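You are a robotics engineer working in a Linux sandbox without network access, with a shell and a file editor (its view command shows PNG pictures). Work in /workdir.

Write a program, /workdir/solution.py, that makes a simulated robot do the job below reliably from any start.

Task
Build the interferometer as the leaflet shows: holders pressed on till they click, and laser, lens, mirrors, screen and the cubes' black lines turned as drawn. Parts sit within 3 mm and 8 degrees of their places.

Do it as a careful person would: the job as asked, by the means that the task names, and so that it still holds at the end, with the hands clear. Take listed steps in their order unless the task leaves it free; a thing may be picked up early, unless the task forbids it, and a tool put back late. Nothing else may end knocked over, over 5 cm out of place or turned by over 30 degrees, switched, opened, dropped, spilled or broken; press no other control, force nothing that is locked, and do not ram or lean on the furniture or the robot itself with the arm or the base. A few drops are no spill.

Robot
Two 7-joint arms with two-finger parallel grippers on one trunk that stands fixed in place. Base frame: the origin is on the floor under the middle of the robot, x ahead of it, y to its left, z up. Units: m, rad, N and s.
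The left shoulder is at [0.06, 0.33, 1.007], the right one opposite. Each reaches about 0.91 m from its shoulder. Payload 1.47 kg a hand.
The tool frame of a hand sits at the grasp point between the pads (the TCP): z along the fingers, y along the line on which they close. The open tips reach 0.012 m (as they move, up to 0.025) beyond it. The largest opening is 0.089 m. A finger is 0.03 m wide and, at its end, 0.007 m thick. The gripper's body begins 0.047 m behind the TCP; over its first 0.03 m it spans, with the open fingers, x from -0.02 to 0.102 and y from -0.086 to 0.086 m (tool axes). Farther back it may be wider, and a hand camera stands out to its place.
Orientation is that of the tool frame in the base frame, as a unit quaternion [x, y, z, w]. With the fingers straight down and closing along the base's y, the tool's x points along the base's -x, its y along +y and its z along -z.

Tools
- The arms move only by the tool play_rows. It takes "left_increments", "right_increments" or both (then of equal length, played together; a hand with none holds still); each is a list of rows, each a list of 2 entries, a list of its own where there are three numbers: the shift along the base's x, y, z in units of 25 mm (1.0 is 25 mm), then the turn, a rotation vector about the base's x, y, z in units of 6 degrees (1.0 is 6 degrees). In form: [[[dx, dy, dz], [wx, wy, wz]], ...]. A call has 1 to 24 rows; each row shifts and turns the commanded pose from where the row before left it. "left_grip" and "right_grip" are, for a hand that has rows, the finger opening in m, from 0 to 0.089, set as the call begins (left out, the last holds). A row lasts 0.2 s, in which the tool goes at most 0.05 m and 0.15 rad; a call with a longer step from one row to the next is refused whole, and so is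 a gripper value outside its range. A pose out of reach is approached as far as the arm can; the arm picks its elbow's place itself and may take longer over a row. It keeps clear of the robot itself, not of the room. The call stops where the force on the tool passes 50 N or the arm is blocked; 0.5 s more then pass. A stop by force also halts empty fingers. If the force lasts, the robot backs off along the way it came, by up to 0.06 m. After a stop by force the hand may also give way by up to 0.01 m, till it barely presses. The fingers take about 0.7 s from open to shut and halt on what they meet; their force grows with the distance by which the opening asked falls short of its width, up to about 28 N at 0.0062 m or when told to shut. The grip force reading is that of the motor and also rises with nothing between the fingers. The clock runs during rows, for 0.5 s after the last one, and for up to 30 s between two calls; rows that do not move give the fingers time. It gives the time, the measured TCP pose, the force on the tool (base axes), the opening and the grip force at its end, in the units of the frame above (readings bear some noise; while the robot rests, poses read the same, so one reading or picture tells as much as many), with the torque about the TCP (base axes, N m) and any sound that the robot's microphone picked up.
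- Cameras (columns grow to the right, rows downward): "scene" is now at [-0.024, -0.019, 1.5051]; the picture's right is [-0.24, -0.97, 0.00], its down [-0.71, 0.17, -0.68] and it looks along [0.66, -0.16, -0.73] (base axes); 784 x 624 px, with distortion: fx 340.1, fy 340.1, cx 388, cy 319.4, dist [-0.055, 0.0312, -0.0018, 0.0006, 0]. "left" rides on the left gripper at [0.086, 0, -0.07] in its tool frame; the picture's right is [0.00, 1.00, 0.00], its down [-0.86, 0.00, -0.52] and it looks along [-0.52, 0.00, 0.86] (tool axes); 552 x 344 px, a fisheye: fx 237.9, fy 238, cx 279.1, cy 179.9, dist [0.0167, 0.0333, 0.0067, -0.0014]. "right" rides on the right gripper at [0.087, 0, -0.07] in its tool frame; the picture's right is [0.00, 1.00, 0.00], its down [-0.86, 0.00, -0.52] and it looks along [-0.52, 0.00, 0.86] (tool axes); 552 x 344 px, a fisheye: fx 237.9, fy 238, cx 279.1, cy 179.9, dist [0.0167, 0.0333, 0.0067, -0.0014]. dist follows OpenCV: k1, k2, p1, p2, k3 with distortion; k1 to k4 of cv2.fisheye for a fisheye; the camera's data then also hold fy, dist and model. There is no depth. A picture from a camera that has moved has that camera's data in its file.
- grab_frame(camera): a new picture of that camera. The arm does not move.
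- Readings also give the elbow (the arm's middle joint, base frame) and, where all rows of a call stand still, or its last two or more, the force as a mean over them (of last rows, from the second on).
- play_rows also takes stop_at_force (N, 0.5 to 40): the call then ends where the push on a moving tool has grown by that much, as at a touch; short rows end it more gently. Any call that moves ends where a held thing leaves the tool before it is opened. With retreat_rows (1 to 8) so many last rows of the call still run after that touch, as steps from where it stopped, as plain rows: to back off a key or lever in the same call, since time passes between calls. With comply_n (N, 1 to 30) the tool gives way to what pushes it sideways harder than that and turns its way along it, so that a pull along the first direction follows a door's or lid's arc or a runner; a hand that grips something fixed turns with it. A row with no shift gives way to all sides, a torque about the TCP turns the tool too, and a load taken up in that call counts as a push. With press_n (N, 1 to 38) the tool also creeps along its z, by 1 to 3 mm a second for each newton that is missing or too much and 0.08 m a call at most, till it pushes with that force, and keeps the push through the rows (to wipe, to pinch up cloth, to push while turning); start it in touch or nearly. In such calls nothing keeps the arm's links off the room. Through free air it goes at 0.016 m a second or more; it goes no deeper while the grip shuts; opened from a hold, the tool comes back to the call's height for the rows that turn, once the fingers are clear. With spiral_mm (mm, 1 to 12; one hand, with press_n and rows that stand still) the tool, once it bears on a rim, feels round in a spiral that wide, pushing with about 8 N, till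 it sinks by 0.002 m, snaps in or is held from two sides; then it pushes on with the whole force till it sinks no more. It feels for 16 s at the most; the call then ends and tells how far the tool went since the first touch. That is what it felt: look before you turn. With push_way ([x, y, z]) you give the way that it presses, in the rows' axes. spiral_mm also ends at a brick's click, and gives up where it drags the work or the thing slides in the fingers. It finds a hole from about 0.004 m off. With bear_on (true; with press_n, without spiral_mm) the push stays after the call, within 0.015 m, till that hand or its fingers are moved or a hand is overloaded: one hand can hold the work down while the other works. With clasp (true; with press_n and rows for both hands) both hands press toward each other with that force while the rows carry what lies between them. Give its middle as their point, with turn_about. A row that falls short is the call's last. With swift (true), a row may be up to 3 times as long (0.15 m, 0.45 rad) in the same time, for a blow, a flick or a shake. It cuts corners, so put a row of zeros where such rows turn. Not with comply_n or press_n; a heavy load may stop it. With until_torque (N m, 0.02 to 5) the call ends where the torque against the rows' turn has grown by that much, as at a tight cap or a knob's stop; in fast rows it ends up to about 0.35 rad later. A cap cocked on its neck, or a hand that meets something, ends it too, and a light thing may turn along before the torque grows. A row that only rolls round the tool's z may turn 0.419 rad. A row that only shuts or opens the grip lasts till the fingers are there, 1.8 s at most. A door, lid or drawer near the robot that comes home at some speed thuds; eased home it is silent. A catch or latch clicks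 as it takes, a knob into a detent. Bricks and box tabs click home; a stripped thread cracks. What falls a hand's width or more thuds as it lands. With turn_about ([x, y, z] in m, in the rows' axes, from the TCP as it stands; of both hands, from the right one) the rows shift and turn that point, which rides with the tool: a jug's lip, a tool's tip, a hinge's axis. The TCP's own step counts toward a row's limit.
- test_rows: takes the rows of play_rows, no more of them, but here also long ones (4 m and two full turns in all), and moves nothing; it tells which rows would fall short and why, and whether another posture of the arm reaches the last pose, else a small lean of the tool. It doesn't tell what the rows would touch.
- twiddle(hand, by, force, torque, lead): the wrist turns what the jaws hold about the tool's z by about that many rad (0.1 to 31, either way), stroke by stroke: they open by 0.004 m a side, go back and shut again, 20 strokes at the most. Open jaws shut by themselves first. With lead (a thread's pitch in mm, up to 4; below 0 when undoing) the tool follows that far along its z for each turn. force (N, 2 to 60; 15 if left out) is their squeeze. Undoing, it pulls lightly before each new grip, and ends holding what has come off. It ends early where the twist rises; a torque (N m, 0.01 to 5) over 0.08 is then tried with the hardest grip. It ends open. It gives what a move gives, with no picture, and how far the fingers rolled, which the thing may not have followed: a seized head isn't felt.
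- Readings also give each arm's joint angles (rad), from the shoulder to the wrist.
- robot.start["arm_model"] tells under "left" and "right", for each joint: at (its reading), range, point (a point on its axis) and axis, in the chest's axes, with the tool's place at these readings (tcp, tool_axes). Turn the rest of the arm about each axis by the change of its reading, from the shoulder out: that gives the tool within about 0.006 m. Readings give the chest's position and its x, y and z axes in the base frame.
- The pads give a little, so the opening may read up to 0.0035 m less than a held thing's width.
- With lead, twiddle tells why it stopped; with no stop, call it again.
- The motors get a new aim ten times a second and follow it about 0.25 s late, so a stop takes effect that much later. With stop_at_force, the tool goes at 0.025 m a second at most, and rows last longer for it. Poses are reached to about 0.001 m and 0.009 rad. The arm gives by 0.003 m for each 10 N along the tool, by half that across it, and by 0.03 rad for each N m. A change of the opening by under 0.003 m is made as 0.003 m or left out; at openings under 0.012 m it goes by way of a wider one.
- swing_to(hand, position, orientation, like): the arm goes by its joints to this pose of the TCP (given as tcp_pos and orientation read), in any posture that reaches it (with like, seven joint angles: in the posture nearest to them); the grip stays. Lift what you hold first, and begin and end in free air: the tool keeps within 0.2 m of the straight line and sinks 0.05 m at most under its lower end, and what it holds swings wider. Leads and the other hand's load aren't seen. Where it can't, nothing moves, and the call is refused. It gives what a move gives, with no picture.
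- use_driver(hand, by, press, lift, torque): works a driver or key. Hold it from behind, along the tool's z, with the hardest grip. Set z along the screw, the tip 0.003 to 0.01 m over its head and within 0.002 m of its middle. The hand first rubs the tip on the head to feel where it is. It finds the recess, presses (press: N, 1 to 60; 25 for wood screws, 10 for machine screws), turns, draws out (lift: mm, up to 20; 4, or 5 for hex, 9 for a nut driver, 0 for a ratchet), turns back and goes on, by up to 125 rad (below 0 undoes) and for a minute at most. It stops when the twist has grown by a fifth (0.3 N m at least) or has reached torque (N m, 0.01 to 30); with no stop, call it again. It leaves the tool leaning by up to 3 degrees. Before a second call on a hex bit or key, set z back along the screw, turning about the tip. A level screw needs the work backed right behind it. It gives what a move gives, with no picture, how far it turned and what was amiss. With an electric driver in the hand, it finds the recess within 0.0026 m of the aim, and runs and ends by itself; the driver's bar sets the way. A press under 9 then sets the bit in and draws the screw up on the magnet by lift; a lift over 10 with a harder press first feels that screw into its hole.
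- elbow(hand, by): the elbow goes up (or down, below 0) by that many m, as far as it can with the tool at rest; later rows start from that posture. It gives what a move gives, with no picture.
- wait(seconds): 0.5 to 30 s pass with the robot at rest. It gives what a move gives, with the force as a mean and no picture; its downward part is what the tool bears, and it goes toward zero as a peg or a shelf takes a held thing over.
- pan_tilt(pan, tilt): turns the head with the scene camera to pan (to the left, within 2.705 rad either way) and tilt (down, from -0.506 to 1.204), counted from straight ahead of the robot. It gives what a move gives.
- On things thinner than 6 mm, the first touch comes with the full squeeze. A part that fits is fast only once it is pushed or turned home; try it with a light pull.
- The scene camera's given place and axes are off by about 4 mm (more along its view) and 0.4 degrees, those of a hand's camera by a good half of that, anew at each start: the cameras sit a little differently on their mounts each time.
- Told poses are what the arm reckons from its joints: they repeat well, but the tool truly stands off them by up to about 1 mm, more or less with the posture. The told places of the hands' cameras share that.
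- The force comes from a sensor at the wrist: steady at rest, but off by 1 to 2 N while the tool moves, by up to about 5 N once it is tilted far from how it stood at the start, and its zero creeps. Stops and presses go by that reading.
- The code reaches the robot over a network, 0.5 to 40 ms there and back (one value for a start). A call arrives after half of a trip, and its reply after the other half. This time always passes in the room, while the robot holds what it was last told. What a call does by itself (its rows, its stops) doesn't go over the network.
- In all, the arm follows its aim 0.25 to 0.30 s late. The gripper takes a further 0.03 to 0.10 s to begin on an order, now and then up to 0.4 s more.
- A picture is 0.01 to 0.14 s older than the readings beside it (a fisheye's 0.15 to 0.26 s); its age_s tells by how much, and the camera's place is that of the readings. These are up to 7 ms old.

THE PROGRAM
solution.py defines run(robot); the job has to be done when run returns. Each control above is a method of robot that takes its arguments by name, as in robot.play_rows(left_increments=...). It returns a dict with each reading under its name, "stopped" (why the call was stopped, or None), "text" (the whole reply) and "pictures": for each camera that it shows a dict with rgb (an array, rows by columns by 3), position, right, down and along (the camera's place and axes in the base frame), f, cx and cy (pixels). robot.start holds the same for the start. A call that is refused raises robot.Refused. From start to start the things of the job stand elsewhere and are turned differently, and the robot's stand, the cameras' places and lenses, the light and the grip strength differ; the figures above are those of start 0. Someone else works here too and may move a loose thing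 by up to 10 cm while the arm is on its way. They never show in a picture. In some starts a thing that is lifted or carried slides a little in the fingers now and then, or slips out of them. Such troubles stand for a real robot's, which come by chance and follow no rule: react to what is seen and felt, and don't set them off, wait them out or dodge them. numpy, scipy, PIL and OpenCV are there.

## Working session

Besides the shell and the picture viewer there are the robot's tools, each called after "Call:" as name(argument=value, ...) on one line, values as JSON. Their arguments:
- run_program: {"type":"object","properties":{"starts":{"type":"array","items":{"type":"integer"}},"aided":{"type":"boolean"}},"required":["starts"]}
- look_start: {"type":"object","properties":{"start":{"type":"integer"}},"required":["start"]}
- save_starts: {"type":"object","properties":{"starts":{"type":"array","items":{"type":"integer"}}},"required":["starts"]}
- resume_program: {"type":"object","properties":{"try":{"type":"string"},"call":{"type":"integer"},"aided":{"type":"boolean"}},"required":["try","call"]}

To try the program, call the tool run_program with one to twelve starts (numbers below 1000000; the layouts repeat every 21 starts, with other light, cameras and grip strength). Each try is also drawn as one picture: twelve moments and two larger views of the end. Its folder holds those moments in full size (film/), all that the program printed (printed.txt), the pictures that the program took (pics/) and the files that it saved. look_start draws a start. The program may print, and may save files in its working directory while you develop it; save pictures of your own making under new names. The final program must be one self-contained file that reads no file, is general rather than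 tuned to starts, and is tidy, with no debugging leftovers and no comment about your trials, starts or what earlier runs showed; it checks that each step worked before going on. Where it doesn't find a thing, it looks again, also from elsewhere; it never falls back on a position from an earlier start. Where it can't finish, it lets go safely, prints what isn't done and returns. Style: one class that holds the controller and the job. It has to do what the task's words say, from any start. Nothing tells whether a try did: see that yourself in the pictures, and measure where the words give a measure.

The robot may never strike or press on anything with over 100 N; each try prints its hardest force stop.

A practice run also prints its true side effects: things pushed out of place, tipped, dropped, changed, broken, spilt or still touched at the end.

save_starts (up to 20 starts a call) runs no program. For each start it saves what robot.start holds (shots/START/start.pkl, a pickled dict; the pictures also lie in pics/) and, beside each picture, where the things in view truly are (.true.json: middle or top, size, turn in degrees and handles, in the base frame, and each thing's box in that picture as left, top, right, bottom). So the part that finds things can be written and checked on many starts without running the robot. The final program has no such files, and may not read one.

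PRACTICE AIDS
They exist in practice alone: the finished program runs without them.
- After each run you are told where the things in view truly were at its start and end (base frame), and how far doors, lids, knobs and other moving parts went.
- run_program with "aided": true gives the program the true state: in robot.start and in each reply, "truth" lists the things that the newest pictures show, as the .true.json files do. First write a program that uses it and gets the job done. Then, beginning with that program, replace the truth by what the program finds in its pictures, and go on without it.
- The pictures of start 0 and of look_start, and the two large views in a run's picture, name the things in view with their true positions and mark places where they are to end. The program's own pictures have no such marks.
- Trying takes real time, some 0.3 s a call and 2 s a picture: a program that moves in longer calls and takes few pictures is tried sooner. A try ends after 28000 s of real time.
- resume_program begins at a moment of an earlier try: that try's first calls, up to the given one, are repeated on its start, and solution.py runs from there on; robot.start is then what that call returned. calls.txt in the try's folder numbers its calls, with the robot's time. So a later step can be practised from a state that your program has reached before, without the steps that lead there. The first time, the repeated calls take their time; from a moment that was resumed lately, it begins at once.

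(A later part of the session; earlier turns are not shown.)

Call:
run_program(starts=[64,2220,2222,67,68,69,70,71,72,73,74,75])

```text
start 64: the program ran to its end; ended at 637 s after 366 calls; force stops 1, the hardest at 50 N; side effects: none; picture: runs/031_start64/film.png
truly, at the start (base frame, m): breadboard middle [0.734, -0.159, 0.752], turned -93.0 degrees; laser cradle middle [0.707, 0.138, 0.773], turned -84.0 degrees; lens post middle [0.717, 0.048, 0.785], turned -84.0 degrees; cube table middle [0.573, 0.033, 0.773], turned -84.0 degrees; kinematic mount middle [0.655, 0.042, 0.783], turned -84.0 degrees; kinematic mount middle [0.646, 0.131, 0.783], turned -84.0 degrees; cube table middle [0.788, 0.055, 0.773], turned -84.0 degrees; screen clip middle [0.564, 0.123, 0.775], turned -84.0 degrees; laser module middle [0.569, -0.284, 0.752], turned -95.0 degrees; beam splitter cube middle [0.551, -0.099, 0.752], turned -56.0 degrees; mirror slide middle [0.646, -0.529, 0.763], turned -84.0 degrees; beam splitter cube middle [0.569, -0.211, 0.752], turned -94.0 degrees; mirror slide middle [0.711, -0.522, 0.763], turned -84.0 degrees; viewing screen middle [0.776, -0.516, 0.77], turned -84.0 degrees; click-on post holder middle [0.628, -0.373, 0.761], turned -111.0 degrees; click-on post holder middle [0.688, -0.363, 0.761], turned -84.0 degrees
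truly, at the end (base frame, m): breadboard middle [0.734, -0.159, 0.752], turned -93.0 degrees; laser cradle middle [0.663, -0.043, 0.797], turned -92.0 degrees; lens post middle [0.659, -0.118, 0.809], turned -2.0 degrees; cube table middle [0.656, -0.192, 0.797], turned -2.0 degrees; kinematic mount middle [0.646, -0.274, 0.807], turned 133.0 degrees; kinematic mount middle [0.738, -0.19, 0.807], turned -48.0 degrees; cube table middle [0.727, -0.271, 0.797], turned -2.0 degrees; screen clip middle [0.802, -0.274, 0.799], turned -92.0 degrees; laser module middle [0.662, -0.048, 0.832], turned -92.0 degrees; beam splitter cube middle [0.728, -0.271, 0.832], turned -92.0 degrees; mirror slide middle [0.651, -0.269, 0.838], turned 133.0 degrees; beam splitter cube middle [0.656, -0.193, 0.832], turned -92.0 degrees; mirror slide middle [0.733, -0.194, 0.838], turned -48.0 degrees; viewing screen middle [0.802, -0.275, 0.845], turned -92.0 degrees; click-on post holder middle [0.659, -0.118, 0.778], turned -79.0 degrees; click-on post holder middle [0.652, -0.268, 0.778], turned -84.0 degrees
real 1804 s, cpu 70 s, calls 366

start 2220: the program ran to its end; ended at 1084 s after 569 calls; force stops 1, the hardest at 50 N; side effects: none; picture: runs/031_start2220/film.png
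truly, at the start (base frame, m): breadboard middle [0.702, -0.244, 0.752], turned -103.0 degrees; laser cradle middle [0.719, 0.055, 0.773], turned -93.0 degrees; lens post middle [0.714, -0.035, 0.785], turned -93.0 degrees; cube table middle [0.57, -0.027, 0.773], turned -93.0 degrees; kinematic mount middle [0.652, -0.031, 0.783], turned -93.0 degrees; kinematic mount middle [0.657, 0.058, 0.783], turned -93.0 degrees; cube table middle [0.786, -0.038, 0.773], turned -93.0 degrees; screen clip middle [0.575, 0.063, 0.775], turned -93.0 degrees; laser module middle [0.506, -0.32, 0.752], turned -116.0 degrees; beam splitter cube middle [0.538, -0.156, 0.752], turned -96.0 degrees; mirror slide middle [0.557, -0.594, 0.763], turned -93.0 degrees; beam splitter cube middle [0.52, -0.255, 0.752], turned -73.0 degrees; mirror slide middle [0.622, -0.598, 0.763], turned -93.0 degrees; viewing screen middle [0.687, -0.601, 0.77], turned -93.0 degrees; click-on post holder middle [0.503, -0.45, 0.761], turned -62.0 degrees; click-on post holder middle [0.591, -0.461, 0.761], turned -97.0 degrees
truly, at the end (base frame, m): breadboard middle [0.704, -0.244, 0.752], turned -102.0 degrees; laser cradle middle [0.653, -0.118, 0.797], turned -102.0 degrees; lens post middle [0.636, -0.192, 0.809], turned -12.0 degrees; cube table middle [0.621, -0.265, 0.797], turned -12.0 degrees; kinematic mount middle [0.703, -0.275, 0.807], turned -57.0 degrees; kinematic mount middle [0.598, -0.343, 0.807], turned 123.0 degrees; cube table middle [0.679, -0.353, 0.797], turned -12.0 degrees; screen clip middle [0.753, -0.37, 0.799], turned -103.0 degrees; laser module middle [0.651, -0.123, 0.832], turned -102.0 degrees; beam splitter cube middle [0.679, -0.353, 0.832], turned -102.0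 degrees; mirror slide middle [0.604, -0.338, 0.838], turned 123.0 degrees; beam splitter cube middle [0.621, -0.265, 0.832], turned 78.0 degrees; mirror slide middle [0.696, -0.279, 0.838], turned -57.0 degrees; viewing screen middle [0.753, -0.37, 0.845], turned -103.0 degrees; click-on post holder middle [0.653, -0.118, 0.778], turned -12.0 degrees; click-on post holder middle [0.621, -0.265, 0.778], turned -80.0 degrees
the holder for the screen: it does not go home
the holder for the screen: it does not go home
the holder for the lens: it is not where it was
the kinematic mount for the far mirror: stopped in row 11 (right hand): the held thing left the tool; the commanded pose is now the measured one
the kinematic mount for the far mirror: it is not where it was
real 2848 s, cpu 313 s, calls 569

start 2222: the program ran to its end; ended at 2484 s after 726 calls; force stops 0; side effects: mz holder0 on the floor; picture: runs/031_start2222/film.png
truly, at the start (base frame, m): breadboard middle [0.705, -0.262, 0.752], turned -100.0 degrees; laser cradle middle [0.72, 0.037, 0.773], turned -95.0 degrees; lens post middle [0.712, -0.052, 0.785], turned -95.0 degrees; cube table middle [0.568, -0.039, 0.773], turned -95.0 degrees; kinematic mount middle [0.65, -0.047, 0.783], turned -95.0 degrees; kinematic mount middle [0.658, 0.043, 0.783], turned -95.0 degrees; cube table middle [0.783, -0.059, 0.773], turned -95.0 degrees; screen clip middle [0.576, 0.05, 0.775], turned -95.0 degrees; laser module middle [0.524, -0.306, 0.752], turned -101.0 degrees; beam splitter cube middle [0.558, -0.133, 0.752], turned -96.0 degrees; mirror slide middle [0.532, -0.605, 0.763], turned -95.0 degrees; beam splitter cube middle [0.503, -0.202, 0.752], turned -108.0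 degrees; mirror slide middle [0.597, -0.611, 0.763], turned -95.0 degrees; viewing screen middle [0.661, -0.617, 0.77], turned -95.0 degrees; click-on post holder middle [0.517, -0.408, 0.761], turned -118.0 degrees; click-on post holder middle [0.568, -0.454, 0.761], turned -98.0 degrees
truly, at the end (base frame, m): breadboard middle [0.705, -0.262, 0.752], turned -100.0 degrees; laser cradle middle [0.72, 0.037, 0.773], turned -95.0 degrees; lens post middle [0.712, -0.052, 0.785], turned -95.0 degrees; cube table middle [0.568, -0.039, 0.773], turned -95.0 degrees; kinematic mount middle [0.65, -0.047, 0.783], turned -95.0 degrees; kinematic mount middle [0.658, 0.043, 0.783], turned -95.0 degrees; cube table middle [0.783, -0.059, 0.773], turned -95.0 degrees; screen clip middle [0.576, 0.05, 0.775], turned -95.0 degrees; laser module middle [0.524, -0.306, 0.752], turned -101.0 degrees; beam splitter cube middle [0.558, -0.133, 0.752], turned -96.0 degrees; mirror slide middle [0.532, -0.605, 0.763], turned -95.0 degrees; beam splitter cube middle [0.503, -0.202, 0.752], turned -108.0 degrees; mirror slide middle [0.597, -0.611, 0.763], turned -95.0 degrees; viewing screen middle [0.661, -0.617, 0.77], turned -95.0 degrees; click-on post holder middle [0.275, -0.142, 0.014], turned 32.0 degrees; click-on post holder middle [0.623, -0.286, 0.778], turned -75.0 degrees
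the holder for the second cube: stopped in row 12 (right hand): the held thing left the tool; the commanded pose is now the measured one
the holder for the laser: stopped in row 9 (right hand): the held thing left the tool; the commanded pose is now the measured one
the holder for the laser: none was found that can be taken
the holder for the laser: none was found that can be taken
the holder for the laser: none was found that can be taken
the holder for the laser: none was found that can be taken
not done: the holder for the laser
not done: the lens post for the lens
not done: the laser cradle for the laser
not done: the screen clip for the screen
not done: the cube table for the second cube
not done: the cube table for the first cube
not done: the kinematic mount for the far mirror
not done: the kinematic mount for the near mirror
not done: the beam splitter cube for the second cube
not done: the beam splitter cube for the first cube
not done: the laser for the laser
not done: the screen for the screen
not done: the mirror slide for the far mirror
not done: the mirror slide for the near mirror
real 5091 s, cpu 1677 s, calls 726

start 67: the program ran to its end; ended at 582 s after 321 calls; force stops 2, the hardest at 50 N; side effects: none; picture: runs/031_start67/film.png
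truly, at the start (base frame, m): breadboard middle [0.743, -0.281, 0.752], turned -94.0 degrees; laser cradle middle [0.736, 0.042, 0.773], turned -93.0 degrees; lens post middle [0.73, -0.048, 0.785], turned -93.0 degrees; cube table middle [0.587, -0.04, 0.773], turned -93.0 degrees; kinematic mount middle [0.668, -0.045, 0.783], turned -93.0 degrees; kinematic mount middle [0.674, 0.045, 0.783], turned -93.0 degrees; cube table middle [0.802, -0.053, 0.773], turned -93.0 degrees; screen clip middle [0.592, 0.05, 0.775], turned -93.0 degrees; laser module middle [0.592, -0.377, 0.752], turned -94.0 degrees; beam splitter cube middle [0.593, -0.249, 0.752], turned -118.0 degrees; mirror slide middle [0.568, -0.607, 0.763], turned -93.0 degrees; beam splitter cube middle [0.544, -0.322, 0.752], turned -74.0 degrees; mirror slide middle [0.633, -0.61, 0.763], turned -93.0 degrees; viewing screen middle [0.698, -0.614, 0.77], turned -93.0 degrees; click-on post holder middle [0.543, -0.47, 0.761], turned -99.0 degrees; click-on post holder middle [0.61, -0.462, 0.761], turned -97.0 degrees
truly, at the end (base frame, m): breadboard middle [0.743, -0.281, 0.752], turned -94.0 degrees; laser cradle middle [0.675, -0.162, 0.797], turned -94.0 degrees; lens post middle [0.669, -0.237, 0.809], turned -4.0 degrees; cube table middle [0.663, -0.312, 0.797], turned -5.0 degrees; kinematic mount middle [0.651, -0.393, 0.807], turned 131.0 degrees; kinematic mount middle [0.744, -0.312, 0.807], turned -50.0 degrees; cube table middle [0.732, -0.393, 0.797], turned 176.0 degrees; screen clip middle [0.807, -0.398, 0.799], turned -94.0 degrees; laser module middle [0.675, -0.167, 0.832], turned -94.0 degrees; beam splitter cube middle [0.733, -0.393, 0.832], turned -94.0 degrees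; mirror slide middle [0.657, -0.387, 0.838], turned 131.0 degrees; beam splitter cube middle [0.664, -0.312, 0.832], turned -94.0 degrees; mirror slide middle [0.738, -0.318, 0.838], turned -50.0 degrees; viewing screen middle [0.807, -0.398, 0.845], turned -94.0 degrees; click-on post holder middle [0.663, -0.312, 0.778], turned -73.0 degrees; click-on post holder middle [0.738, -0.318, 0.778], turned -100.0 degrees
real 1745 s, cpu 81 s, calls 321

start 68: the program ran to its end; ended at 629 s after 347 calls; force stops 2, the hardest at 50 N; side effects: none; picture: runs/031_start68/film.png
truly, at the start (base frame, m): breadboard middle [0.671, -0.311, 0.752], turned -103.0 degrees; laser cradle middle [0.717, -0.004, 0.773], turned -98.0 degrees; lens post middle [0.705, -0.093, 0.785], turned -98.0 degrees; cube table middle [0.563, -0.075, 0.773], turned -98.0 degrees; kinematic mount middle [0.644, -0.085, 0.783], turned -98.0 degrees; kinematic mount middle [0.656, 0.004, 0.783], turned -98.0 degrees; cube table middle [0.777, -0.103, 0.773], turned -98.0 degrees; screen clip middle [0.575, 0.015, 0.775], turned -98.0 degrees; laser module middle [0.485, -0.361, 0.752], turned -99.0 degrees; beam splitter cube middle [0.516, -0.145, 0.752], turned -106.0 degrees; mirror slide middle [0.503, -0.639, 0.763], turned -98.0 degrees; beam splitter cube middle [0.517, -0.278, 0.752], turned -107.0 degrees; mirror slide middle [0.568, -0.647, 0.763], turned -98.0 degrees; viewing screen middle [0.632, -0.656, 0.77], turned -98.0 degrees; click-on post holder middle [0.515, -0.491, 0.761], turned -116.0 degrees; click-on post holder middle [0.568, -0.509, 0.761], turned -93.0 degrees
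truly, at the end (base frame, m): breadboard middle [0.671, -0.311, 0.752], turned -103.0 degrees; laser cradle middle [0.621, -0.184, 0.797], turned -103.0 degrees; lens post middle [0.604, -0.257, 0.809], turned -13.0 degrees; cube table middle [0.587, -0.33, 0.797], turned -13.0 degrees; kinematic mount middle [0.564, -0.408, 0.807], turned 122.0 degrees; kinematic mount middle [0.669, -0.342, 0.807], turned -58.0 degrees; cube table middle [0.644, -0.42, 0.797], turned -13.0 degrees; screen clip middle [0.717, -0.437, 0.799], turned -103.0 degrees; laser module middle [0.62, -0.189, 0.832], turned -103.0 degrees; beam splitter cube middle [0.644, -0.42, 0.832], turned -102.0 degrees; mirror slide middle [0.571, -0.403, 0.838], turned 122.0 degrees; beam splitter cube middle [0.588, -0.331, 0.832], turned -103.0 degrees; mirror slide middle [0.663, -0.346, 0.838], turned -58.0 degrees; viewing screen middle [0.718, -0.437, 0.845], turned -103.0 degrees; click-on post holder middle [0.605, -0.257, 0.778], turned -101.0 degrees; click-on post holder middle [0.571, -0.403, 0.778], turned -70.0 degrees
real 1841 s, cpu 68 s, calls 347

start 69: the program ran to its end; ended at 634 s after 352 calls; force stops 0; side effects: none; picture: runs/031_start69/film.png
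truly, at the start (base frame, m): breadboard middle [0.727, -0.193, 0.752], turned -88.0 degrees; laser cradle middle [0.714, 0.111, 0.773], turned -88.0 degrees; lens post middle [0.717, 0.021, 0.785], turned -88.0 degrees; cube table middle [0.573, 0.015, 0.773], turned -88.0 degrees; kinematic mount middle [0.655, 0.019, 0.783], turned -88.0 degrees; kinematic mount middle [0.652, 0.108, 0.783], turned -88.0 degrees; cube table middle [0.789, 0.024, 0.773], turned -88.0 degrees; screen clip middle [0.57, 0.105, 0.775], turned -88.0 degrees; laser module middle [0.538, -0.262, 0.752], turned -108.0 degrees; beam splitter cube middle [0.543, -0.111, 0.752], turned -106.0 degrees; mirror slide middle [0.61, -0.551, 0.763], turned -88.0 degrees; beam splitter cube middle [0.541, -0.18, 0.752], turned -58.0 degrees; mirror slide middle [0.675, -0.548, 0.763], turned -88.0 degrees; viewing screen middle [0.74, -0.546, 0.77], turned -88.0 degrees; click-on post holder middle [0.597, -0.382, 0.761], turned -88.0 degrees; click-on post holder middle [0.657, -0.406, 0.761], turned -93.0 degrees
truly, at the end (base frame, m): breadboard middle [0.688, -0.175, 0.752], turned -88.0 degrees; laser cradle middle [0.608, -0.065, 0.797], turned -88.0 degrees; lens post middle [0.61, -0.14, 0.809], turned 2.0 degrees; cube table middle [0.612, -0.215, 0.797], turned -88.0 degrees; kinematic mount middle [0.609, -0.296, 0.808], turned 137.0 degrees; kinematic mount middle [0.694, -0.206, 0.807], turned -43.0 degrees; cube table middle [0.69, -0.287, 0.797], turned 2.0 degrees; screen clip middle [0.765, -0.285, 0.799], turned -89.0 degrees; laser module middle [0.608, -0.07, 0.832], turned -88.0 degrees; beam splitter cube middle [0.69, -0.287, 0.832], turned 92.0 degrees; mirror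 slide middle [0.614, -0.29, 0.838], turned 137.0 degrees; beam splitter cube middle [0.613, -0.215, 0.832], turned 92.0 degrees; mirror slide middle [0.689, -0.212, 0.838], turned -43.0 degrees; viewing screen middle [0.765, -0.285, 0.845], turned -89.0 degrees; click-on post holder middle [0.608, -0.065, 0.778], turned -56.0 degrees; click-on post holder middle [0.612, -0.215, 0.778], turned -61.0 degrees
the first look: the board was not felt where it was seen
real 1776 s, cpu 76 s, calls 352

start 70: the program ran to its end; ended at 677 s after 369 calls; force stops 0; side effects: none; picture: runs/031_start70/film.png
truly, at the start (base frame, m): breadboard middle [0.746, -0.167, 0.752], turned -96.0 degrees; laser cradle middle [0.708, 0.13, 0.773], turned -85.0 degrees; lens post middle [0.716, 0.04, 0.785], turned -85.0 degrees; cube table middle [0.573, 0.026, 0.773], turned -85.0 degrees; kinematic mount middle [0.655, 0.034, 0.783], turned -85.0 degrees; kinematic mount middle [0.646, 0.124, 0.783], turned -85.0 degrees; cube table middle [0.788, 0.047, 0.773], turned -85.0 degrees; screen clip middle [0.565, 0.116, 0.775], turned -85.0 degrees; laser module middle [0.564, -0.291, 0.752], turned -84.0 degrees; beam splitter cube middle [0.558, -0.078, 0.752], turned -65.0 degrees; mirror slide middle [0.641, -0.537, 0.763], turned -85.0 degrees; beam splitter cube middle [0.568, -0.183, 0.752], turned -84.0 degrees; mirror slide middle [0.706, -0.531, 0.763], turned -85.0 degrees; viewing screen middle [0.77, -0.524, 0.77], turned -85.0 degrees; click-on post holder middle [0.57, -0.381, 0.761], turned -103.0 degrees; click-on post holder middle [0.64, -0.396, 0.761], turned -63.0 degrees
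truly, at the end (base frame, m): breadboard middle [0.746, -0.167, 0.752], turned -96.0 degrees; laser cradle middle [0.682, -0.047, 0.797], turned -97.0 degrees; lens post middle [0.674, -0.121, 0.809], turned -6.0 degrees; cube table middle [0.666, -0.196, 0.797], turned -6.0 degrees; kinematic mount middle [0.651, -0.276, 0.807], turned 128.0 degrees; kinematic mount middle [0.748, -0.199, 0.807], turned -51.0 degrees; cube table middle [0.731, -0.279, 0.797], turned -6.0 degrees; screen clip middle [0.807, -0.287, 0.799], turned -96.0 degrees; laser module middle [0.682, -0.052, 0.832], turned -97.0 degrees; beam splitter cube middle [0.731, -0.279, 0.833], turned -96.0 degrees; mirror slide middle [0.657, -0.272, 0.838], turned 128.0 degrees; beam splitter cube middle [0.667, -0.196, 0.832], turned -96.0 degrees; mirror slide middle [0.742, -0.203, 0.838], turned -51.0 degrees; viewing screen middle [0.807, -0.287, 0.845], turned -96.0 degrees; click-on post holder middle [0.682, -0.047, 0.778], turned -56.0 degrees; click-on post holder middle [0.666, -0.196, 0.778], turned -39.0 degrees
the laser for the laser: it is not where it was
real 1917 s, cpu 94 s, calls 369

start 71: the program ran to its end; ended at 611 s after 339 calls; force stops 1, the hardest at 50 N; side effects: none; picture: runs/031_start71/film.png
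truly, at the start (base frame, m): breadboard middle [0.741, -0.235, 0.752], turned -86.0 degrees; laser cradle middle [0.719, 0.075, 0.773], turned -89.0 degrees; lens post middle [0.72, -0.015, 0.785], turned -89.0 degrees; cube table middle [0.576, -0.017, 0.773], turned -89.0 degrees; kinematic mount middle [0.658, -0.016, 0.783], turned -89.0 degrees; kinematic mount middle [0.657, 0.074, 0.783], turned -89.0 degrees; cube table middle [0.792, -0.014, 0.773], turned -89.0 degrees; screen clip middle [0.575, 0.073, 0.775], turned -89.0 degrees; laser module middle [0.549, -0.317, 0.752], turned -69.0 degrees; beam splitter cube middle [0.557, -0.102, 0.752], turned -109.0 degrees; mirror slide middle [0.599, -0.584, 0.763], turned -89.0 degrees; beam splitter cube middle [0.572, -0.248, 0.752], turned -80.0 degrees; mirror slide middle [0.664, -0.583, 0.763], turned -89.0 degrees; viewing screen middle [0.729, -0.582, 0.77], turned -89.0 degrees; click-on post holder middle [0.562, -0.441, 0.761], turned -118.0 degrees; click-on post holder middle [0.633, -0.429, 0.761], turned -103.0 degrees
truly, at the end (base frame, m): breadboard middle [0.741, -0.235, 0.752], turned -86.0 degrees; laser cradle middle [0.655, -0.129, 0.797], turned -86.0 degrees; lens post middle [0.661, -0.204, 0.809], turned 4.0 degrees; cube table middle [0.667, -0.278, 0.797], turned 5.0 degrees; kinematic mount middle [0.667, -0.36, 0.807], turned 139.0 degrees; kinematic mount middle [0.747, -0.266, 0.807], turned -41.0 degrees; cube table middle [0.748, -0.347, 0.797], turned -175.0 degrees; screen clip middle [0.823, -0.342, 0.799], turned -85.0 degrees; laser module middle [0.656, -0.135, 0.832], turned -86.0 degrees; beam splitter cube middle [0.748, -0.347, 0.832], turned -86.0 degrees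; mirror slide middle [0.671, -0.354, 0.838], turned 139.0 degrees; beam splitter cube middle [0.667, -0.278, 0.832], turned 95.0 degrees; mirror slide middle [0.742, -0.273, 0.838], turned -41.0 degrees; viewing screen middle [0.823, -0.342, 0.845], turned -85.0 degrees; click-on post holder middle [0.655, -0.129, 0.778], turned -88.0 degrees; click-on post holder middle [0.673, -0.353, 0.778], turned -156.0 degrees
real 1755 s, cpu 76 s, calls 339

start 72: the program ran to its end; ended at 675 s after 379 calls; force stops 1, the hardest at 50 N; side effects: none; picture: runs/031_start72/film.png
truly, at the start (base frame, m): breadboard middle [0.636, -0.323, 0.752], turned -104.0 degrees; laser cradle middle [0.72, -0.034, 0.773], turned -101.0 degrees; lens post middle [0.703, -0.122, 0.785], turned -101.0 degrees; cube table middle [0.561, -0.095, 0.773], turned -101.0 degrees; kinematic mount middle [0.642, -0.111, 0.783], turned -101.0 degrees; kinematic mount middle [0.659, -0.022, 0.783], turned -101.0 degrees; cube table middle [0.773, -0.136, 0.773], turned -101.0 degrees; screen clip middle [0.578, -0.007, 0.775], turned -101.0 degrees; laser module middle [0.443, -0.37, 0.752], turned -100.0 degrees; beam splitter cube middle [0.488, -0.241, 0.752], turned -91.0 degrees; mirror slide middle [0.469, -0.655, 0.763], turned -101.0 degrees; beam splitter cube middle [0.468, -0.303, 0.752], turned -105.0 degrees; mirror slide middle [0.533, -0.667, 0.763], turned -101.0 degrees; viewing screen middle [0.597, -0.679, 0.77], turned -101.0 degrees; click-on post holder middle [0.473, -0.503, 0.761], turned -106.0 degrees; click-on post holder middle [0.54, -0.509, 0.761], turned -70.0 degrees
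truly, at the end (base frame, m): breadboard middle [0.636, -0.323, 0.752], turned -104.0 degrees; laser cradle middle [0.588, -0.195, 0.797], turned -104.0 degrees; lens post middle [0.571, -0.268, 0.809], turned -14.0 degrees; cube table middle [0.553, -0.341, 0.797], turned -14.0 degrees; kinematic mount middle [0.526, -0.419, 0.807], turned 121.0 degrees; kinematic mount middle [0.633, -0.355, 0.807], turned -58.0 degrees; cube table middle [0.607, -0.432, 0.797], turned -14.0 degrees; screen clip middle [0.68, -0.45, 0.799], turned -105.0 degrees; laser module middle [0.587, -0.2, 0.832], turned -104.0 degrees; beam splitter cube middle [0.608, -0.432, 0.832], turned 76.0 degrees; mirror slide middle [0.533, -0.414, 0.838], turned 121.0 degrees; beam splitter cube middle [0.552, -0.341, 0.832], turned -104.0 degrees; mirror slide middle [0.626, -0.359, 0.838], turned -58.0 degrees; viewing screen middle [0.681, -0.45, 0.845], turned -105.0 degrees; click-on post holder middle [0.588, -0.196, 0.778], turned -58.0 degrees; click-on post holder middle [0.553, -0.341, 0.778], turned -53.0 degrees
the mirror slide for the near mirror: it does not sit as drawn
real 1913 s, cpu 70 s, calls 379

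start 73: the program ran to its end; ended at 900 s after 444 calls; force stops 0; side effects: none; picture: runs/031_start73/film.png
truly, at the start (base frame, m): breadboard middle [0.694, -0.273, 0.752], turned -96.0 degrees; laser cradle middle [0.733, 0.032, 0.773], turned -94.0 degrees; lens post middle [0.726, -0.057, 0.785], turned -94.0 degrees; cube table middle [0.582, -0.046, 0.773], turned -94.0 degrees; kinematic mount middle [0.664, -0.053, 0.783], turned -94.0 degrees; kinematic mount middle [0.671, 0.037, 0.783], turned -94.0 degrees; cube table middle [0.798, -0.063, 0.773], turned -94.0 degrees; screen clip middle [0.589, 0.043, 0.775], turned -94.0 degrees; laser module middle [0.507, -0.359, 0.752], turned -75.0 degrees; beam splitter cube middle [0.529, -0.179, 0.752], turned -90.0 degrees; mirror slide middle [0.554, -0.613, 0.763], turned -94.0 degrees; beam splitter cube middle [0.536, -0.261, 0.752], turned -84.0 degrees; mirror slide middle [0.619, -0.618, 0.763], turned -94.0 degrees; viewing screen middle [0.684, -0.623, 0.77], turned -94.0 degrees; click-on post holder middle [0.542, -0.48, 0.761], turned -89.0 degrees; click-on post holder middle [0.6, -0.457, 0.761], turned -99.0 degrees
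truly, at the end (base frame, m): breadboard middle [0.694, -0.273, 0.752], turned -96.0 degrees; laser cradle middle [0.629, -0.153, 0.797], turned -96.0 degrees; lens post middle [0.621, -0.228, 0.809], turned -6.0 degrees; cube table middle [0.613, -0.302, 0.797], turned -6.0 degrees; kinematic mount middle [0.598, -0.383, 0.807], turned 129.0 degrees; kinematic mount middle [0.695, -0.305, 0.807], turned -51.0 degrees; cube table middle [0.68, -0.385, 0.797], turned -7.0 degrees; screen clip middle [0.755, -0.393, 0.799], turned -97.0 degrees; laser module middle [0.629, -0.158, 0.832], turned -96.0 degrees; beam splitter cube middle [0.68, -0.386, 0.832], turned -97.0 degrees; mirror slide middle [0.604, -0.378, 0.838], turned 129.0 degrees; beam splitter cube middle [0.613, -0.302, 0.832], turned -96.0 degrees; mirror slide middle [0.688, -0.31, 0.838], turned -51.0 degrees; viewing screen middle [0.755, -0.393, 0.845], turned -97.0 degrees; click-on post holder middle [0.629, -0.153, 0.778], turned 150.0 degrees; click-on post holder middle [0.613, -0.302, 0.778], turned -134.0 degrees
the holder for the lens: stopped in row 6 (right hand): the held thing left the tool; the commanded pose is now the measured one
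the holder for the lens: stopped in row 7 (right hand): the held thing left the tool; the commanded pose is now the measured one
real 2403 s, cpu 243 s, calls 444

start 74: the program ran to its end; ended at 909 s after 456 calls; force stops 0; side effects: none; picture: runs/031_start74/film.png
truly, at the start (base frame, m): breadboard middle [0.676, -0.326, 0.752], turned -101.0 degrees; laser cradle middle [0.725, -0.022, 0.773], turned -97.0 degrees; lens post middle [0.714, -0.111, 0.785], turned -97.0 degrees; cube table middle [0.571, -0.094, 0.773], turned -97.0 degrees; kinematic mount middle [0.653, -0.104, 0.783], turned -97.0 degrees; kinematic mount middle [0.664, -0.014, 0.783], turned -97.0 degrees; cube table middle [0.786, -0.12, 0.773], turned -97.0 degrees; screen clip middle [0.582, -0.005, 0.775], turned -97.0 degrees; laser module middle [0.512, -0.349, 0.752], turned -94.0 degrees; beam splitter cube middle [0.53, -0.221, 0.752], turned -69.0 degrees; mirror slide middle [0.518, -0.659, 0.763], turned -97.0 degrees; beam splitter cube middle [0.496, -0.266, 0.752], turned -104.0 degrees; mirror slide middle [0.582, -0.666, 0.763], turned -97.0 degrees; viewing screen middle [0.647, -0.674, 0.77], turned -97.0 degrees; click-on post holder middle [0.494, -0.519, 0.761], turned -77.0 degrees; click-on post holder middle [0.599, -0.515, 0.761], turned -97.0 degrees
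truly, at the end (base frame, m): breadboard middle [0.676, -0.326, 0.752], turned -101.0 degrees; laser cradle middle [0.622, -0.201, 0.797], turned -101.0 degrees; lens post middle [0.608, -0.274, 0.809], turned -10.0 degrees; cube table middle [0.594, -0.348, 0.797], turned 79.0 degrees; kinematic mount middle [0.572, -0.427, 0.807], turned 125.0 degrees; kinematic mount middle [0.675, -0.357, 0.807], turned -56.0 degrees; cube table middle [0.654, -0.436, 0.797], turned -11.0 degrees; screen clip middle [0.727, -0.45, 0.799], turned -102.0 degrees; laser module middle [0.621, -0.205, 0.832], turned -101.0 degrees; beam splitter cube middle [0.654, -0.436, 0.832], turned -101.0 degrees; mirror slide middle [0.578, -0.422, 0.838], turned 125.0 degrees; beam splitter cube middle [0.594, -0.348, 0.832], turned -101.0 degrees; mirror slide middle [0.669, -0.361, 0.838], turned -56.0 degrees; viewing screen middle [0.727, -0.45, 0.845], turned -102.0 degrees; click-on post holder middle [0.608, -0.274, 0.778], turned -62.0 degrees; click-on post holder middle [0.58, -0.422, 0.778], turned -83.0 degrees
the holder for the second cube: it is not where it was
the cube table for the first cube: stopped in row 5 (right hand): the held thing left the tool; the commanded pose is now the measured one
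the cube table for the first cube: stopped in row 5 (right hand): the held thing left the tool; the commanded pose is now the measured one
the screen for the screen: it does not sit as drawn
the mirror slide for the near mirror: stopped in row 20 (right hand): the held thing left the tool; the commanded pose is now the measured one
real 2303 s, cpu 173 s, calls 456

start 75: the program ran to its end; ended at 607 s after 336 calls; force stops 1, the hardest at 50 N; side effects: none; picture: runs/031_start75/film.png
truly, at the start (base frame, m): breadboard middle [0.665, -0.341, 0.752], turned -109.0 degrees; laser cradle middle [0.725, -0.036, 0.773], turned -101.0 degrees; lens post middle [0.709, -0.124, 0.785], turned -101.0 degrees; cube table middle [0.567, -0.098, 0.773], turned -101.0 degrees; kinematic mount middle [0.648, -0.113, 0.783], turned -101.0 degrees; kinematic mount middle [0.664, -0.024, 0.783], turned -101.0 degrees; cube table middle [0.779, -0.137, 0.773], turned -101.0 degrees; screen clip middle [0.584, -0.009, 0.775], turned -101.0 degrees; laser module middle [0.491, -0.375, 0.752], turned -108.0 degrees; beam splitter cube middle [0.508, -0.227, 0.752], turned -77.0 degrees; mirror slide middle [0.478, -0.658, 0.763], turned -101.0 degrees; beam splitter cube middle [0.493, -0.309, 0.752], turned -115.0 degrees; mirror slide middle [0.541, -0.67, 0.763], turned -101.0 degrees; viewing screen middle [0.605, -0.682, 0.77], turned -101.0 degrees; click-on post holder middle [0.461, -0.477, 0.761], turned -90.0 degrees; click-on post holder middle [0.523, -0.528, 0.761], turned -117.0 degrees
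truly, at the end (base frame, m): breadboard middle [0.665, -0.341, 0.752], turned -109.0 degrees; laser cradle middle [0.63, -0.21, 0.797], turned -110.0 degrees; lens post middle [0.605, -0.28, 0.809], turned -20.0 degrees; cube table middle [0.58, -0.351, 0.797], turned -19.0 degrees; kinematic mount middle [0.547, -0.426, 0.807], turned 116.0 degrees; kinematic mount middle [0.659, -0.372, 0.807], turned -65.0 degrees; cube table middle [0.626, -0.447, 0.797], turned -19.0 degrees; screen clip middle [0.697, -0.472, 0.799], turned -110.0 degrees; laser module middle [0.628, -0.215, 0.832], turned -110.0 degrees; beam splitter cube middle [0.626, -0.447, 0.832], turned -109.0 degrees; mirror slide middle [0.554, -0.423, 0.838], turned 116.0 degrees; beam splitter cube middle [0.581, -0.351, 0.832], turned -109.0 degrees; mirror slide middle [0.653, -0.376, 0.838], turned -65.0 degrees; viewing screen middle [0.697, -0.472, 0.845], turned -110.0 degrees; click-on post holder middle [0.63, -0.21, 0.778], turned -46.0 degrees; click-on post holder middle [0.58, -0.351, 0.778], turned -83.0 degrees
real 1745 s, cpu 71 s, calls 336
```

```bash
cd /workdir && python3 dev/brief.py -s 031_start2222 031_start2220 031_start72 031_start74 031_start73 031_start70 | cut -c1-420
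```

```text
#### 031_start2222
 BOARD(7,2,-0) BOARD(-2,-9,-0) BOARD(-4,6,0) SURVEY
holder@second A.71 L0 !! stopped in row 12 (right hand): the held thing left the too
holder@second any.67 found at [684 -372 787] up [0.03 -0.03 1.00] fi.70 L0 P[4.4:-0T 4.9:7 6.4:15 8.2:20 10.4:26 13.8:25S]
holder@laser A.73 L0 !! stopped in row 9 (right hand): the held thing left the tool
holder@laser any.04 any.03 any.09 any.08 any.17 any.12 any.00 any.12 any.09 any.14 any.20 any.16 any.10 any.01 any.14 any.05 any.00 any.00 found NOTHING !! none was found that can be taken
holder@laser any.05 any.04 any.15 any.18 any.18 any.16 any.01 any.07 any.15 any.10 any.14 any.12 any.02 any.07 any.01 any.00 any.00 found NOTHING !! none was found that can be taken
holder@laser any.06 any.04 any.17 any.12 any.12 any.14 any.04 any.16 any.11 any.28 any.11 any.17 any.23 any.06 any.05 any.05 any.00 any.00 any.00 found NOTHING !! none was found that can be taken
holder@laser any.01 any.16 any.00 any.18 any.15 any.18 any.01 any.07 any.08 any.27 any.18 any.15 any.17 any.00 any.11 any.00 any.00 any.00 found NOTHING !! none was found that can be taken
#726 t2484
#### 031_start2220
holder@screen A.70 L15 P[5.3:-0T 6.0:7 6.5:13 7.7:19 13.3:20 13.4:28 13.5:33 13.5:37 13.5:2B 7.0:-14 1.0:-14 0.4:-14 6.3:-1T 6.6:7 6.7:15 6.7:23 6.7:30 6.8:34 6.7:2B 6.7:2 6.7:2 6.7:2 0.7:-1 -0.3:-1 0.1:-1 7.9:0T 8.0:8 8.1:15 9.9:21 10.0:29 10.1:32 10.4:36 10.5:3B 10.4:2 10.3:2 9.6:2 0.7:-1 -0.2:-1 -0.1:-0 9.5:0T 9.6:8 10.5:13 11.1:19 11.9:26 12.0:30 12.1:35 12.2:2B 12.2:3 12.2:3 12.2:3 0.4:-1 0.1:-1 8.5:0T 8.6:8 8.8
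holder@screen G(-1.4,4.5|-7.3) G(-2.5,4.5|-0.6) P[16.2:0T 16.2:8 16.0:15 16.1:22 16.1:29 16.2:33 16.4:2B 16.2:2 16.2:3 16.2:3 0.5:-1 -0.3:-1 0.0:-1 15.5:0T 15.5:8 15.2:15 15.3:22 15.5:29 15.6:33 15.4:2B 15.4:2 15.4:2 15.4:2 1.1:-1 0.1:-1 17.2:0T 17.2:8 17.2:15 17.1:22 17.2:30 17.2:34 20.5:0B 20.5:0 20.5:1 20.5:0 -2.7:-1 -0.4:-1 16.4:0T 16.4:7 16.3:15 16.4:22 16.5:29 16.5:34 16.7:3B 16.5:4 16.5:3 16.5:3 -0.1:-1 0.3:-0
holder@screen PUT_AWAY SET_DOWN G(-4.2,10.9|-8.1)
holder@screen any.66 found at [668 -733 763] up [0.00 -0.01 1.00] fi.71 L13 P[4.5:0T 5.1:8 6.1:13 7.4:20 10.7:22 13.5:0S]
holder@lens A.00(-7.8,-8.8,0.0|-0.0) !! it is not where it was
holder@lens any.64 any.64 found at [600 -537 763] up [0.00 0.02 1.00] fi.72 L0 P[5.6:0T 6.0:9 7.9:16 13.5:16S]
kinemat@farmir A.53(0.1,-1.6,-0.1|-0.1) L10 !! stopped in row 11 (right hand): the held thing left the too
kinemat@farmir any.51 any.51 found at [752 -71 760] up [-0.96 0.02 0.29] fi.19(7.9,1.0,0.1|-14.9) !! it is not where it was
kinemat@farmir any.53 found at [644 -32 797] up [0.00 -0.01 1.00] fi.58(-1.1,-2.0,-0.3|-0.5) L5 S.62 P[8.3:-0T 13.2:-2 33.7:-1T] C.55
kinemat@nearmi A.62 L11 STOPOVER right w33 [598 -678 746] up [-1.0 0.0 0.3] SET_DOWN
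kinemat@nearmi any.42 found at [573 -723 761] up [-0.95 0.01 0.30] fi.51 L30 S.65 P[34.7:0T] C.58
inspect@inspec C.84(-1.6,-0.8,-0.0|-0.1) C.60(-1.6,2.4,-0.0|-0.7) C.81(-1.4,-3.7,0.4|-0.7) C.43(-0.4,3.0,1.2|-8.3) C.64(-1.5,-5.1,-1.3|4.1) C.69 C.74(0.2,1.6,0.5|-0.4) C.63(1.0,2.8,0.0|0.6) C.56 C.56 C.64
#569 t1084
#### 031_start72
mirrors@nearmi A.67 A.32 L0 S.53(0.5,-1.7,-0.0|0.4) P[6.2:1T 10.9:2 11.8:2T] C.76(0.8,4.8,0.3|-0.2) C.69(0.8,4.5,0.4|-0.4) !! it does not sit as drawn
inspect@inspec C.83 C.55(-0.4,2.9,-1.2|-1.5) C.83(-0.2,-2.9,-0.4|-1.6) C.46(3.8,0.7,-0.7|-1.8) C.51(1.6,-3.0,-1.7|5.3) C.67 C.78 C.67(0.5,2.1,0.3|0.7) C.59 C.53 C.66
#379 t676
#### 031_start74
holder@second A.01(-7.1,1.2,0.0|-0.0) !! it is not where it was
holder@second any.67 any.68 found at [718 -594 763] up [-0.00 0.01 1.00] fi.69 L5 P[0.1:-1 -0.8:-1 4.8:0T 5.1:9 7.1:15 10.6:19 14.9:21S]
cubetab@firstc A.86 L0 !! stopped in row 5 (right hand): the held thing left the tool
cubetab@firstc any.66 any.64 found at [581 -134 758] up [0.97 -0.00 0.22] fi.74 L2 STOPOVER right w56 [504 -756 746] up [1.0 0.0 0.2] SET_DOWN
cubetab@firstc any.61 found at [461 -782 758] up [-0.00 0.98 0.22] fi.66 L35 !! stopped in row 5 (right hand): the held thing left the tool
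cubetab@firstc any.62 found at [461 -792 757] up [-0.97 -0.01 0.24] fi.67 L34 S.67 P[-0.2:-0 -0.9:-0 33.8:0T] C.75
screen@screen A.64 L0 S.62 P[0.4:0 1.0:-0 14.9:1T] C.61(-1.2,2.4,0.3|-8.0) C.58(-0.9,5.1,-0.2|-6.2) C.71(-0.6,2.5,0.7|2.2) C.46(-1.0,5.0,-0.6|15.1) C.74 C.45 C.45(-0.2,4.2,0.9|0.8) C.65(-0.5,1.9,0.8|0.0) C.21(0.1,-1.4,0.9|-17.6) C.68 !! it does not sit as drawn
mirrors@nearmi A.66 A.31(1.2,-7.1,0.0|0.5) L0 !! stopped in row 20 (right hand): the held thing left the too
mirrors@nearmi any.80 found at [556 -516 758] up [-0.01 -0.01 1.00] fi.81 fi.39 L5 G(-0.9,2.6|-1.3) S.52 P[-0.3:0 11.5:1T] C.80(0.4,2.0,-0.5|1.6)
inspect@inspec C.83 C.58(1.0,2.6,-1.5|-0.2) C.81(-1.1,-3.0,-0.2|-1.0) C.45 C.53(-0.9,-3.3,-1.5|5.6) C.73 C.74(0.1,1.7,0.1|-0.5) C.65(0.1,2.8,-0.0|2.2) C.64 C.56 C.61
#456 t909
#### 031_start73
holder@lens A.71 L0 !! stopped in row 6 (right hand): the held thing left the tool
holder@lens any.49 any.56 found at [579 -568 754] up [-0.97 0.21 -0.10] fi.70 L0 !! stopped in row 7 (right hand): the held thing left the tool
holder@lens any.38 any.54 found at [485 -502 754] up [-0.18 0.98 -0.11] fi.64 L35 STOPOVER right w25 [640 -730 739] up [0.0 0.0 1.0] SET_DOWN
holder@lens any.68 found at [641 -729 762] up [-0.01 0.00 1.00] fi.70 L5 P[6.1:-0T 7.1:7 8.7:14 13.8:16S]
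holder@laser A.71(-0.3,-0.5,-1.6|-0.1) L36 STOPOVER right w25 [560 -730 739] up [0.0 0.0 1.0] SET_DOWN
holder@laser any.65 found at [559 -730 763] up [0.00 0.00 1.00] fi.70 L0 P[4.7:-0T 5.2:8 6.4:15 12.9:14S]
inspect@inspec C.84 C.60(-0.5,2.8,-0.2|-0.2) C.82(-0.2,-3.3,0.5|-0.4) C.44 C.46(2.9,2.6,-1.1|20.3) C.69(1.8,0.6,0.8|-0.3) C.74 C.60(-0.2,2.4,-0.1|0.3) C.66 C.56 C.64
#444 t900
#### 031_start70
 BOARD(2,-6,0) BOARD(-6,2,-0) BOARD(5,3,0) SURVEY
kinemat@nearmi A.57 L8 G(-0.6,-0.7|-1.5) S.73 P[-0.6:-0 35.4:0T] C.58
laser@laser A.00(7.5,-8.3,-0.0|-10.0) !! it is not where it was
laser@laser any.65 any.65 found at [537 -365 753] up [-0.01 0.00 1.00] fi.75 L0 S.78 P[9.9:1T] C.72
mirrors@farmir A.71 A.34 L3 G(-0.6,0.4|-1.5) S.57 P[7.5:-0T 12.5:-0 12.8:0T] C.61(0.4,3.1,0.5|0.4)
inspect@inspec C.84 C.83(0.5,3.4,0.3|0.6) C.60(0.6,-2.8,0.2|0.7) C.84(0.7,6.3,0.1|0.7) C.46 C.64(0.9,-1.8,1.1|0.2) C.78(0.3,1.8,-0.1|-0.4) C.72(-0.6,2.9,0.0|0.2) C.58 C.55 C.64
#369 t677
```

View /workdir/runs/031_start2222/film.png

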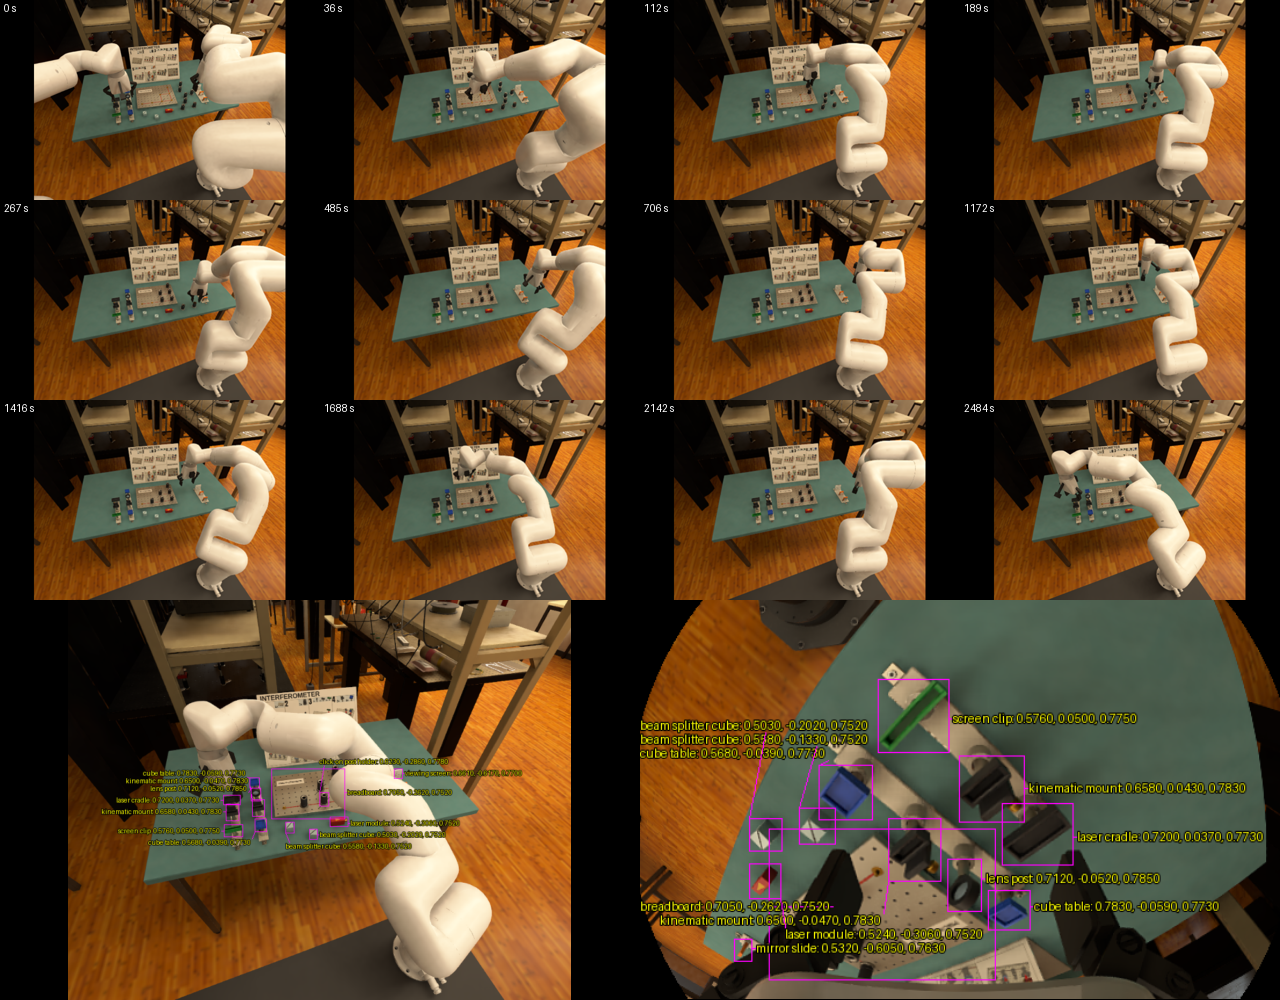

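```bash
cd /workdir && grep -n -m1 -A42 "== holder@screen" runs/031_start2220/log.txt | sed 's/ Q \[[^]]*\]//' | cut -c1-230; echo; grep -n -B3 -A3 "left the tool" runs/031_start2222/log.txt | sed 's/ Q \[[^]]*\]//' | cut -c1-260
```

```text
36:== holder@screen
37-- approach
38-  #24 t73 8 [792.8 -462.5 828.9] e [85.3 28.8 -111.2] F [0.0 0.0 -0.4] M [0.02 -0.01 0.00] w39.0     
39-  #25 look 9
40-    board (-0.4 -1.0 -0.9 | -0.1 0.0 0.0)
41-    locate holder 0.70 (0.2 0.8 -0.1 | 0.1 0.0 -3.6)
42-    plan lean 15 width 25.0 cost 1.9 
43-- take
44-  #26 t76 12 [792.6 -462.6 774.0] e [-0.1 0.3 -54.8] F [0.2 -0.2 -0.2] M [0.03 0.01 0.00] w39.0 T    
45-  #27 t78 3 [792.5 -462.6 774.1] e [-0.3 -0.1 -0.2] F [-0.2 -0.2 0.3] M [0.05 0.02 0.01] w25.6     
46-- carry
47-  #28 t81 15 [744.2 -370.7 832.4] e [-48.6 91.8 58.1] F [-0.5 0.3 -0.8] M [-0.05 -0.06 -0.01] w25.6     
48-  #29 look 10
49-    board (0.5 0.6 1.2 | 0.1 -0.0 -0.0)
50-    grip change [0.1 -0.4 0.0] contact [-0.0 0.3 0.5]
51-- insert
52-  #30 t84 4 [745.0 -370.7 803.0] e [0.4 -0.3 -29.5] F [-0.1 -0.2 -0.7] M [0.04 0.01 0.01] w25.6     
53-  #31 t85 5 [746.1 -370.6 797.7] e [1.0 -0.1 -5.5] F [0.3 -0.1 -0.1] M [0.01 -0.02 0.01] w25.6 T stopped in row 4 TOUCH   
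54-  #32 t86 3 [745.5 -370.5 797.0] e [-0.6 0.1 -0.7] F [0.0 0.6 6.8] M [-0.03 -0.01 -0.01] w25.6     
55-  #33 t87 3 [745.4 -370.5 796.5] e [1.3 0.0 5.8] F [-1.2 0.4 13.2] M [-0.02 -0.05 0.00] w25.6     
56-  #34 t88 3 [744.7 -370.6 795.3] e [2.6 -0.2 11.6] F [-2.2 0.2 19.0] M [0.04 -0.01 0.00] w25.6     
57-  #35 t89 3 [743.8 -370.4 789.7] e [3.9 -0.2 13.0] F [0.5 -0.5 20.5] M [0.05 -0.07 0.07] w25.6     
58-  #36 t90 3 [743.7 -370.4 789.6] e [6.2 -0.3 19.9] F [-1.6 0.0 28.5] M [0.06 0.09 0.04] w25.6     
59-  #37 t92 3 [743.7 -370.5 789.5] e [8.1 -0.4 26.8] F [-3.0 -0.3 32.8] M [0.09 0.17 0.05] w25.6     
60-  #38 t93 3 [743.6 -370.5 789.5] e [9.4 -0.4 30.8] F [-1.5 -0.3 36.6] M [0.12 0.16 0.05] w25.6     
61-  #39 t94 3 [743.6 -370.5 789.5] e [10.9 -0.4 34.8] F [-1.6 0.5 1.5] M [0.10 0.11 -0.02] w25.6  stopped in row 3 (right hand): the arm was blocked   
62-  #40 t96 3 [746.3 -369.5 796.0] e [2.7 1.0 6.5] F [-1.2 1.8 -13.9] M [0.05 0.09 0.16] w25.6     
63-  #41 t97 2 [748.1 -368.6 802.0] e [1.7 1.0 5.3] F [-2.1 4.1 -13.9] M [0.09 0.09 0.11] w25.6     
64-  #42 t98 2 [747.7 -368.4 802.6] e [-0.2 1.0 -0.1] F [-2.4 4.4 -14.3] M [0.12 0.11 0.17] w25.6     
65-  #43 t99 5 [750.9 -373.5 796.7] e [3.2 -4.2 -6.3] F [-0.5 0.2 -0.7] M [-0.03 -0.07 -0.01] w25.6 T stopped in row 5 TOUCH   
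66-  #44 t100 3 [750.5 -373.5 796.4] e [-0.4 0.0 -0.3] F [-0.6 0.1 7.3] M [0.05 -0.01 0.00] w25.6     
67-  #45 t102 3 [750.0 -373.5 796.3] e [1.2 -0.1 6.6] F [-2.5 -0.6 15.2] M [0.09 0.06 0.01] w25.6     
68-  #46 t103 3 [749.8 -373.5 796.3] e [3.1 -0.2 13.6] F [-3.7 -0.3 22.8] M [0.10 0.07 0.01] w25.6     
69-  #47 t104 3 [749.5 -373.5 796.3] e [5.2 -0.2 20.6] F [-4.6 -0.2 29.8] M [0.14 0.13 0.03] w25.6     
70-  #48 t105 3 [749.6 -373.4 796.2] e [7.9 -0.2 27.5] F [-3.4 -0.4 33.6] M [0.10 0.09 0.01] w25.6     
71-  #49 t107 3 [750.1 -373.7 796.3] e [10.2 -0.5 31.6] F [-1.3 0.0 2.1] M [0.07 0.07 0.03] w25.6  stopped in row 3 (right hand): the arm was blocked   
72-  #50 t108 2 [750.1 -373.7 796.3] e [0.0 0.0 0.0] F [-1.7 0.3 2.0] M [0.02 0.02 0.01] w25.6     
73-  #51 t109 2 [750.1 -373.7 796.3] e [0.0 0.0 0.0] F [-1.4 0.1 2.4] M [0.03 0.08 0.01] w25.6     
74-  #52 t110 2 [750.1 -373.7 796.3] e [0.0 0.0 0.0] F [-0.5 0.0 1.9] M [0.03 0.07 0.02] w25.6     
75-  #53 t111 3 [742.0 -370.1 802.3] e [-8.1 3.6 6.0] F [0.2 0.1 -1.1] M [0.01 0.02 0.00] w25.6     
76-  #54 t112 2 [742.8 -371.5 803.3] e [0.5 -1.2 0.4] F [0.1 0.5 -0.6] M [-0.06 0.02 -0.01] w25.6     
77-  #55 t113 2 [743.3 -370.3 802.9] e [0.6 0.7 -0.5] F [0.0 0.2 -1.0] M [-0.02 -0.01 0.00] w25.6     
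78-  #56 t114 5 [742.6 -369.8 795.1] e [-0.4 0.6 -8.1] F [-0.1 -0.3 0.1] M [0.02 0.02 0.01] w25.6 T stopped in row 4 TOUCH   

74-  #45 t106 12 [697.1 -470.3 773.1] e [-0.0 0.2 -53.5] F [-0.1 0.0 0.2] M [0.02 -0.03 0.00] w39.2 T    
75-  #46 t107 3 [697.1 -470.4 773.2] e [-0.4 -0.3 0.7] F [0.0 0.1 0.3] M [-0.01 0.00 0.00] w24.8     
76-- carry
77:  #47 t110 15 [684.3 -372.2 837.8] e [-13.2 97.9 65.3] F [0.0 -0.2 0.3] M [0.04 0.00 0.00] w15.2  stopped in row 12 (right hand): the held thing left the tool   
78:!! ['holder@second cube', 'carry'] stopped in row 12 (right hand): the held thing left the tool; the commanded pose is now the measured one
79-- recover
80-  #48 t112 4 [684.6 -372.1 866.6] e [0.3 0.1 28.8] F [0.0 0.1 0.1] M [0.00 -0.01 -0.01] w15.2     
81-== holder@second cube
--
238-  #140 t298 12 [517.5 -408.1 773.0] e [0.8 -0.8 -54.0] F [0.1 -0.2 0.2] M [0.04 0.01 -0.01] w38.4 T    
239-  #141 t299 3 [517.4 -408.2 773.0] e [0.0 0.0 0.4] F [0.1 -0.3 0.3] M [0.04 0.04 -0.01] w25.2     
240-- carry
241:  #142 t301 22 [557.1 -327.6 874.0] e [39.7 80.6 101.4] F [-0.1 0.1 -0.3] M [0.02 -0.02 -0.01] w14.4  heard: thud stopped in row 9 (right hand): the held thing left the tool  THUD 
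242:!! ['holder@laser', 'carry'] stopped in row 9 (right hand): the held thing left the tool; the commanded pose is now the measured one
243-- recover
244-  #143 t302 2 [557.2 -327.7 874.1] e [0.1 -0.1 0.1] F [0.0 -0.4 -0.1] M [0.06 0.00 -0.01] w14.4  heard: thud  THUD 
245-== holder@laser
```

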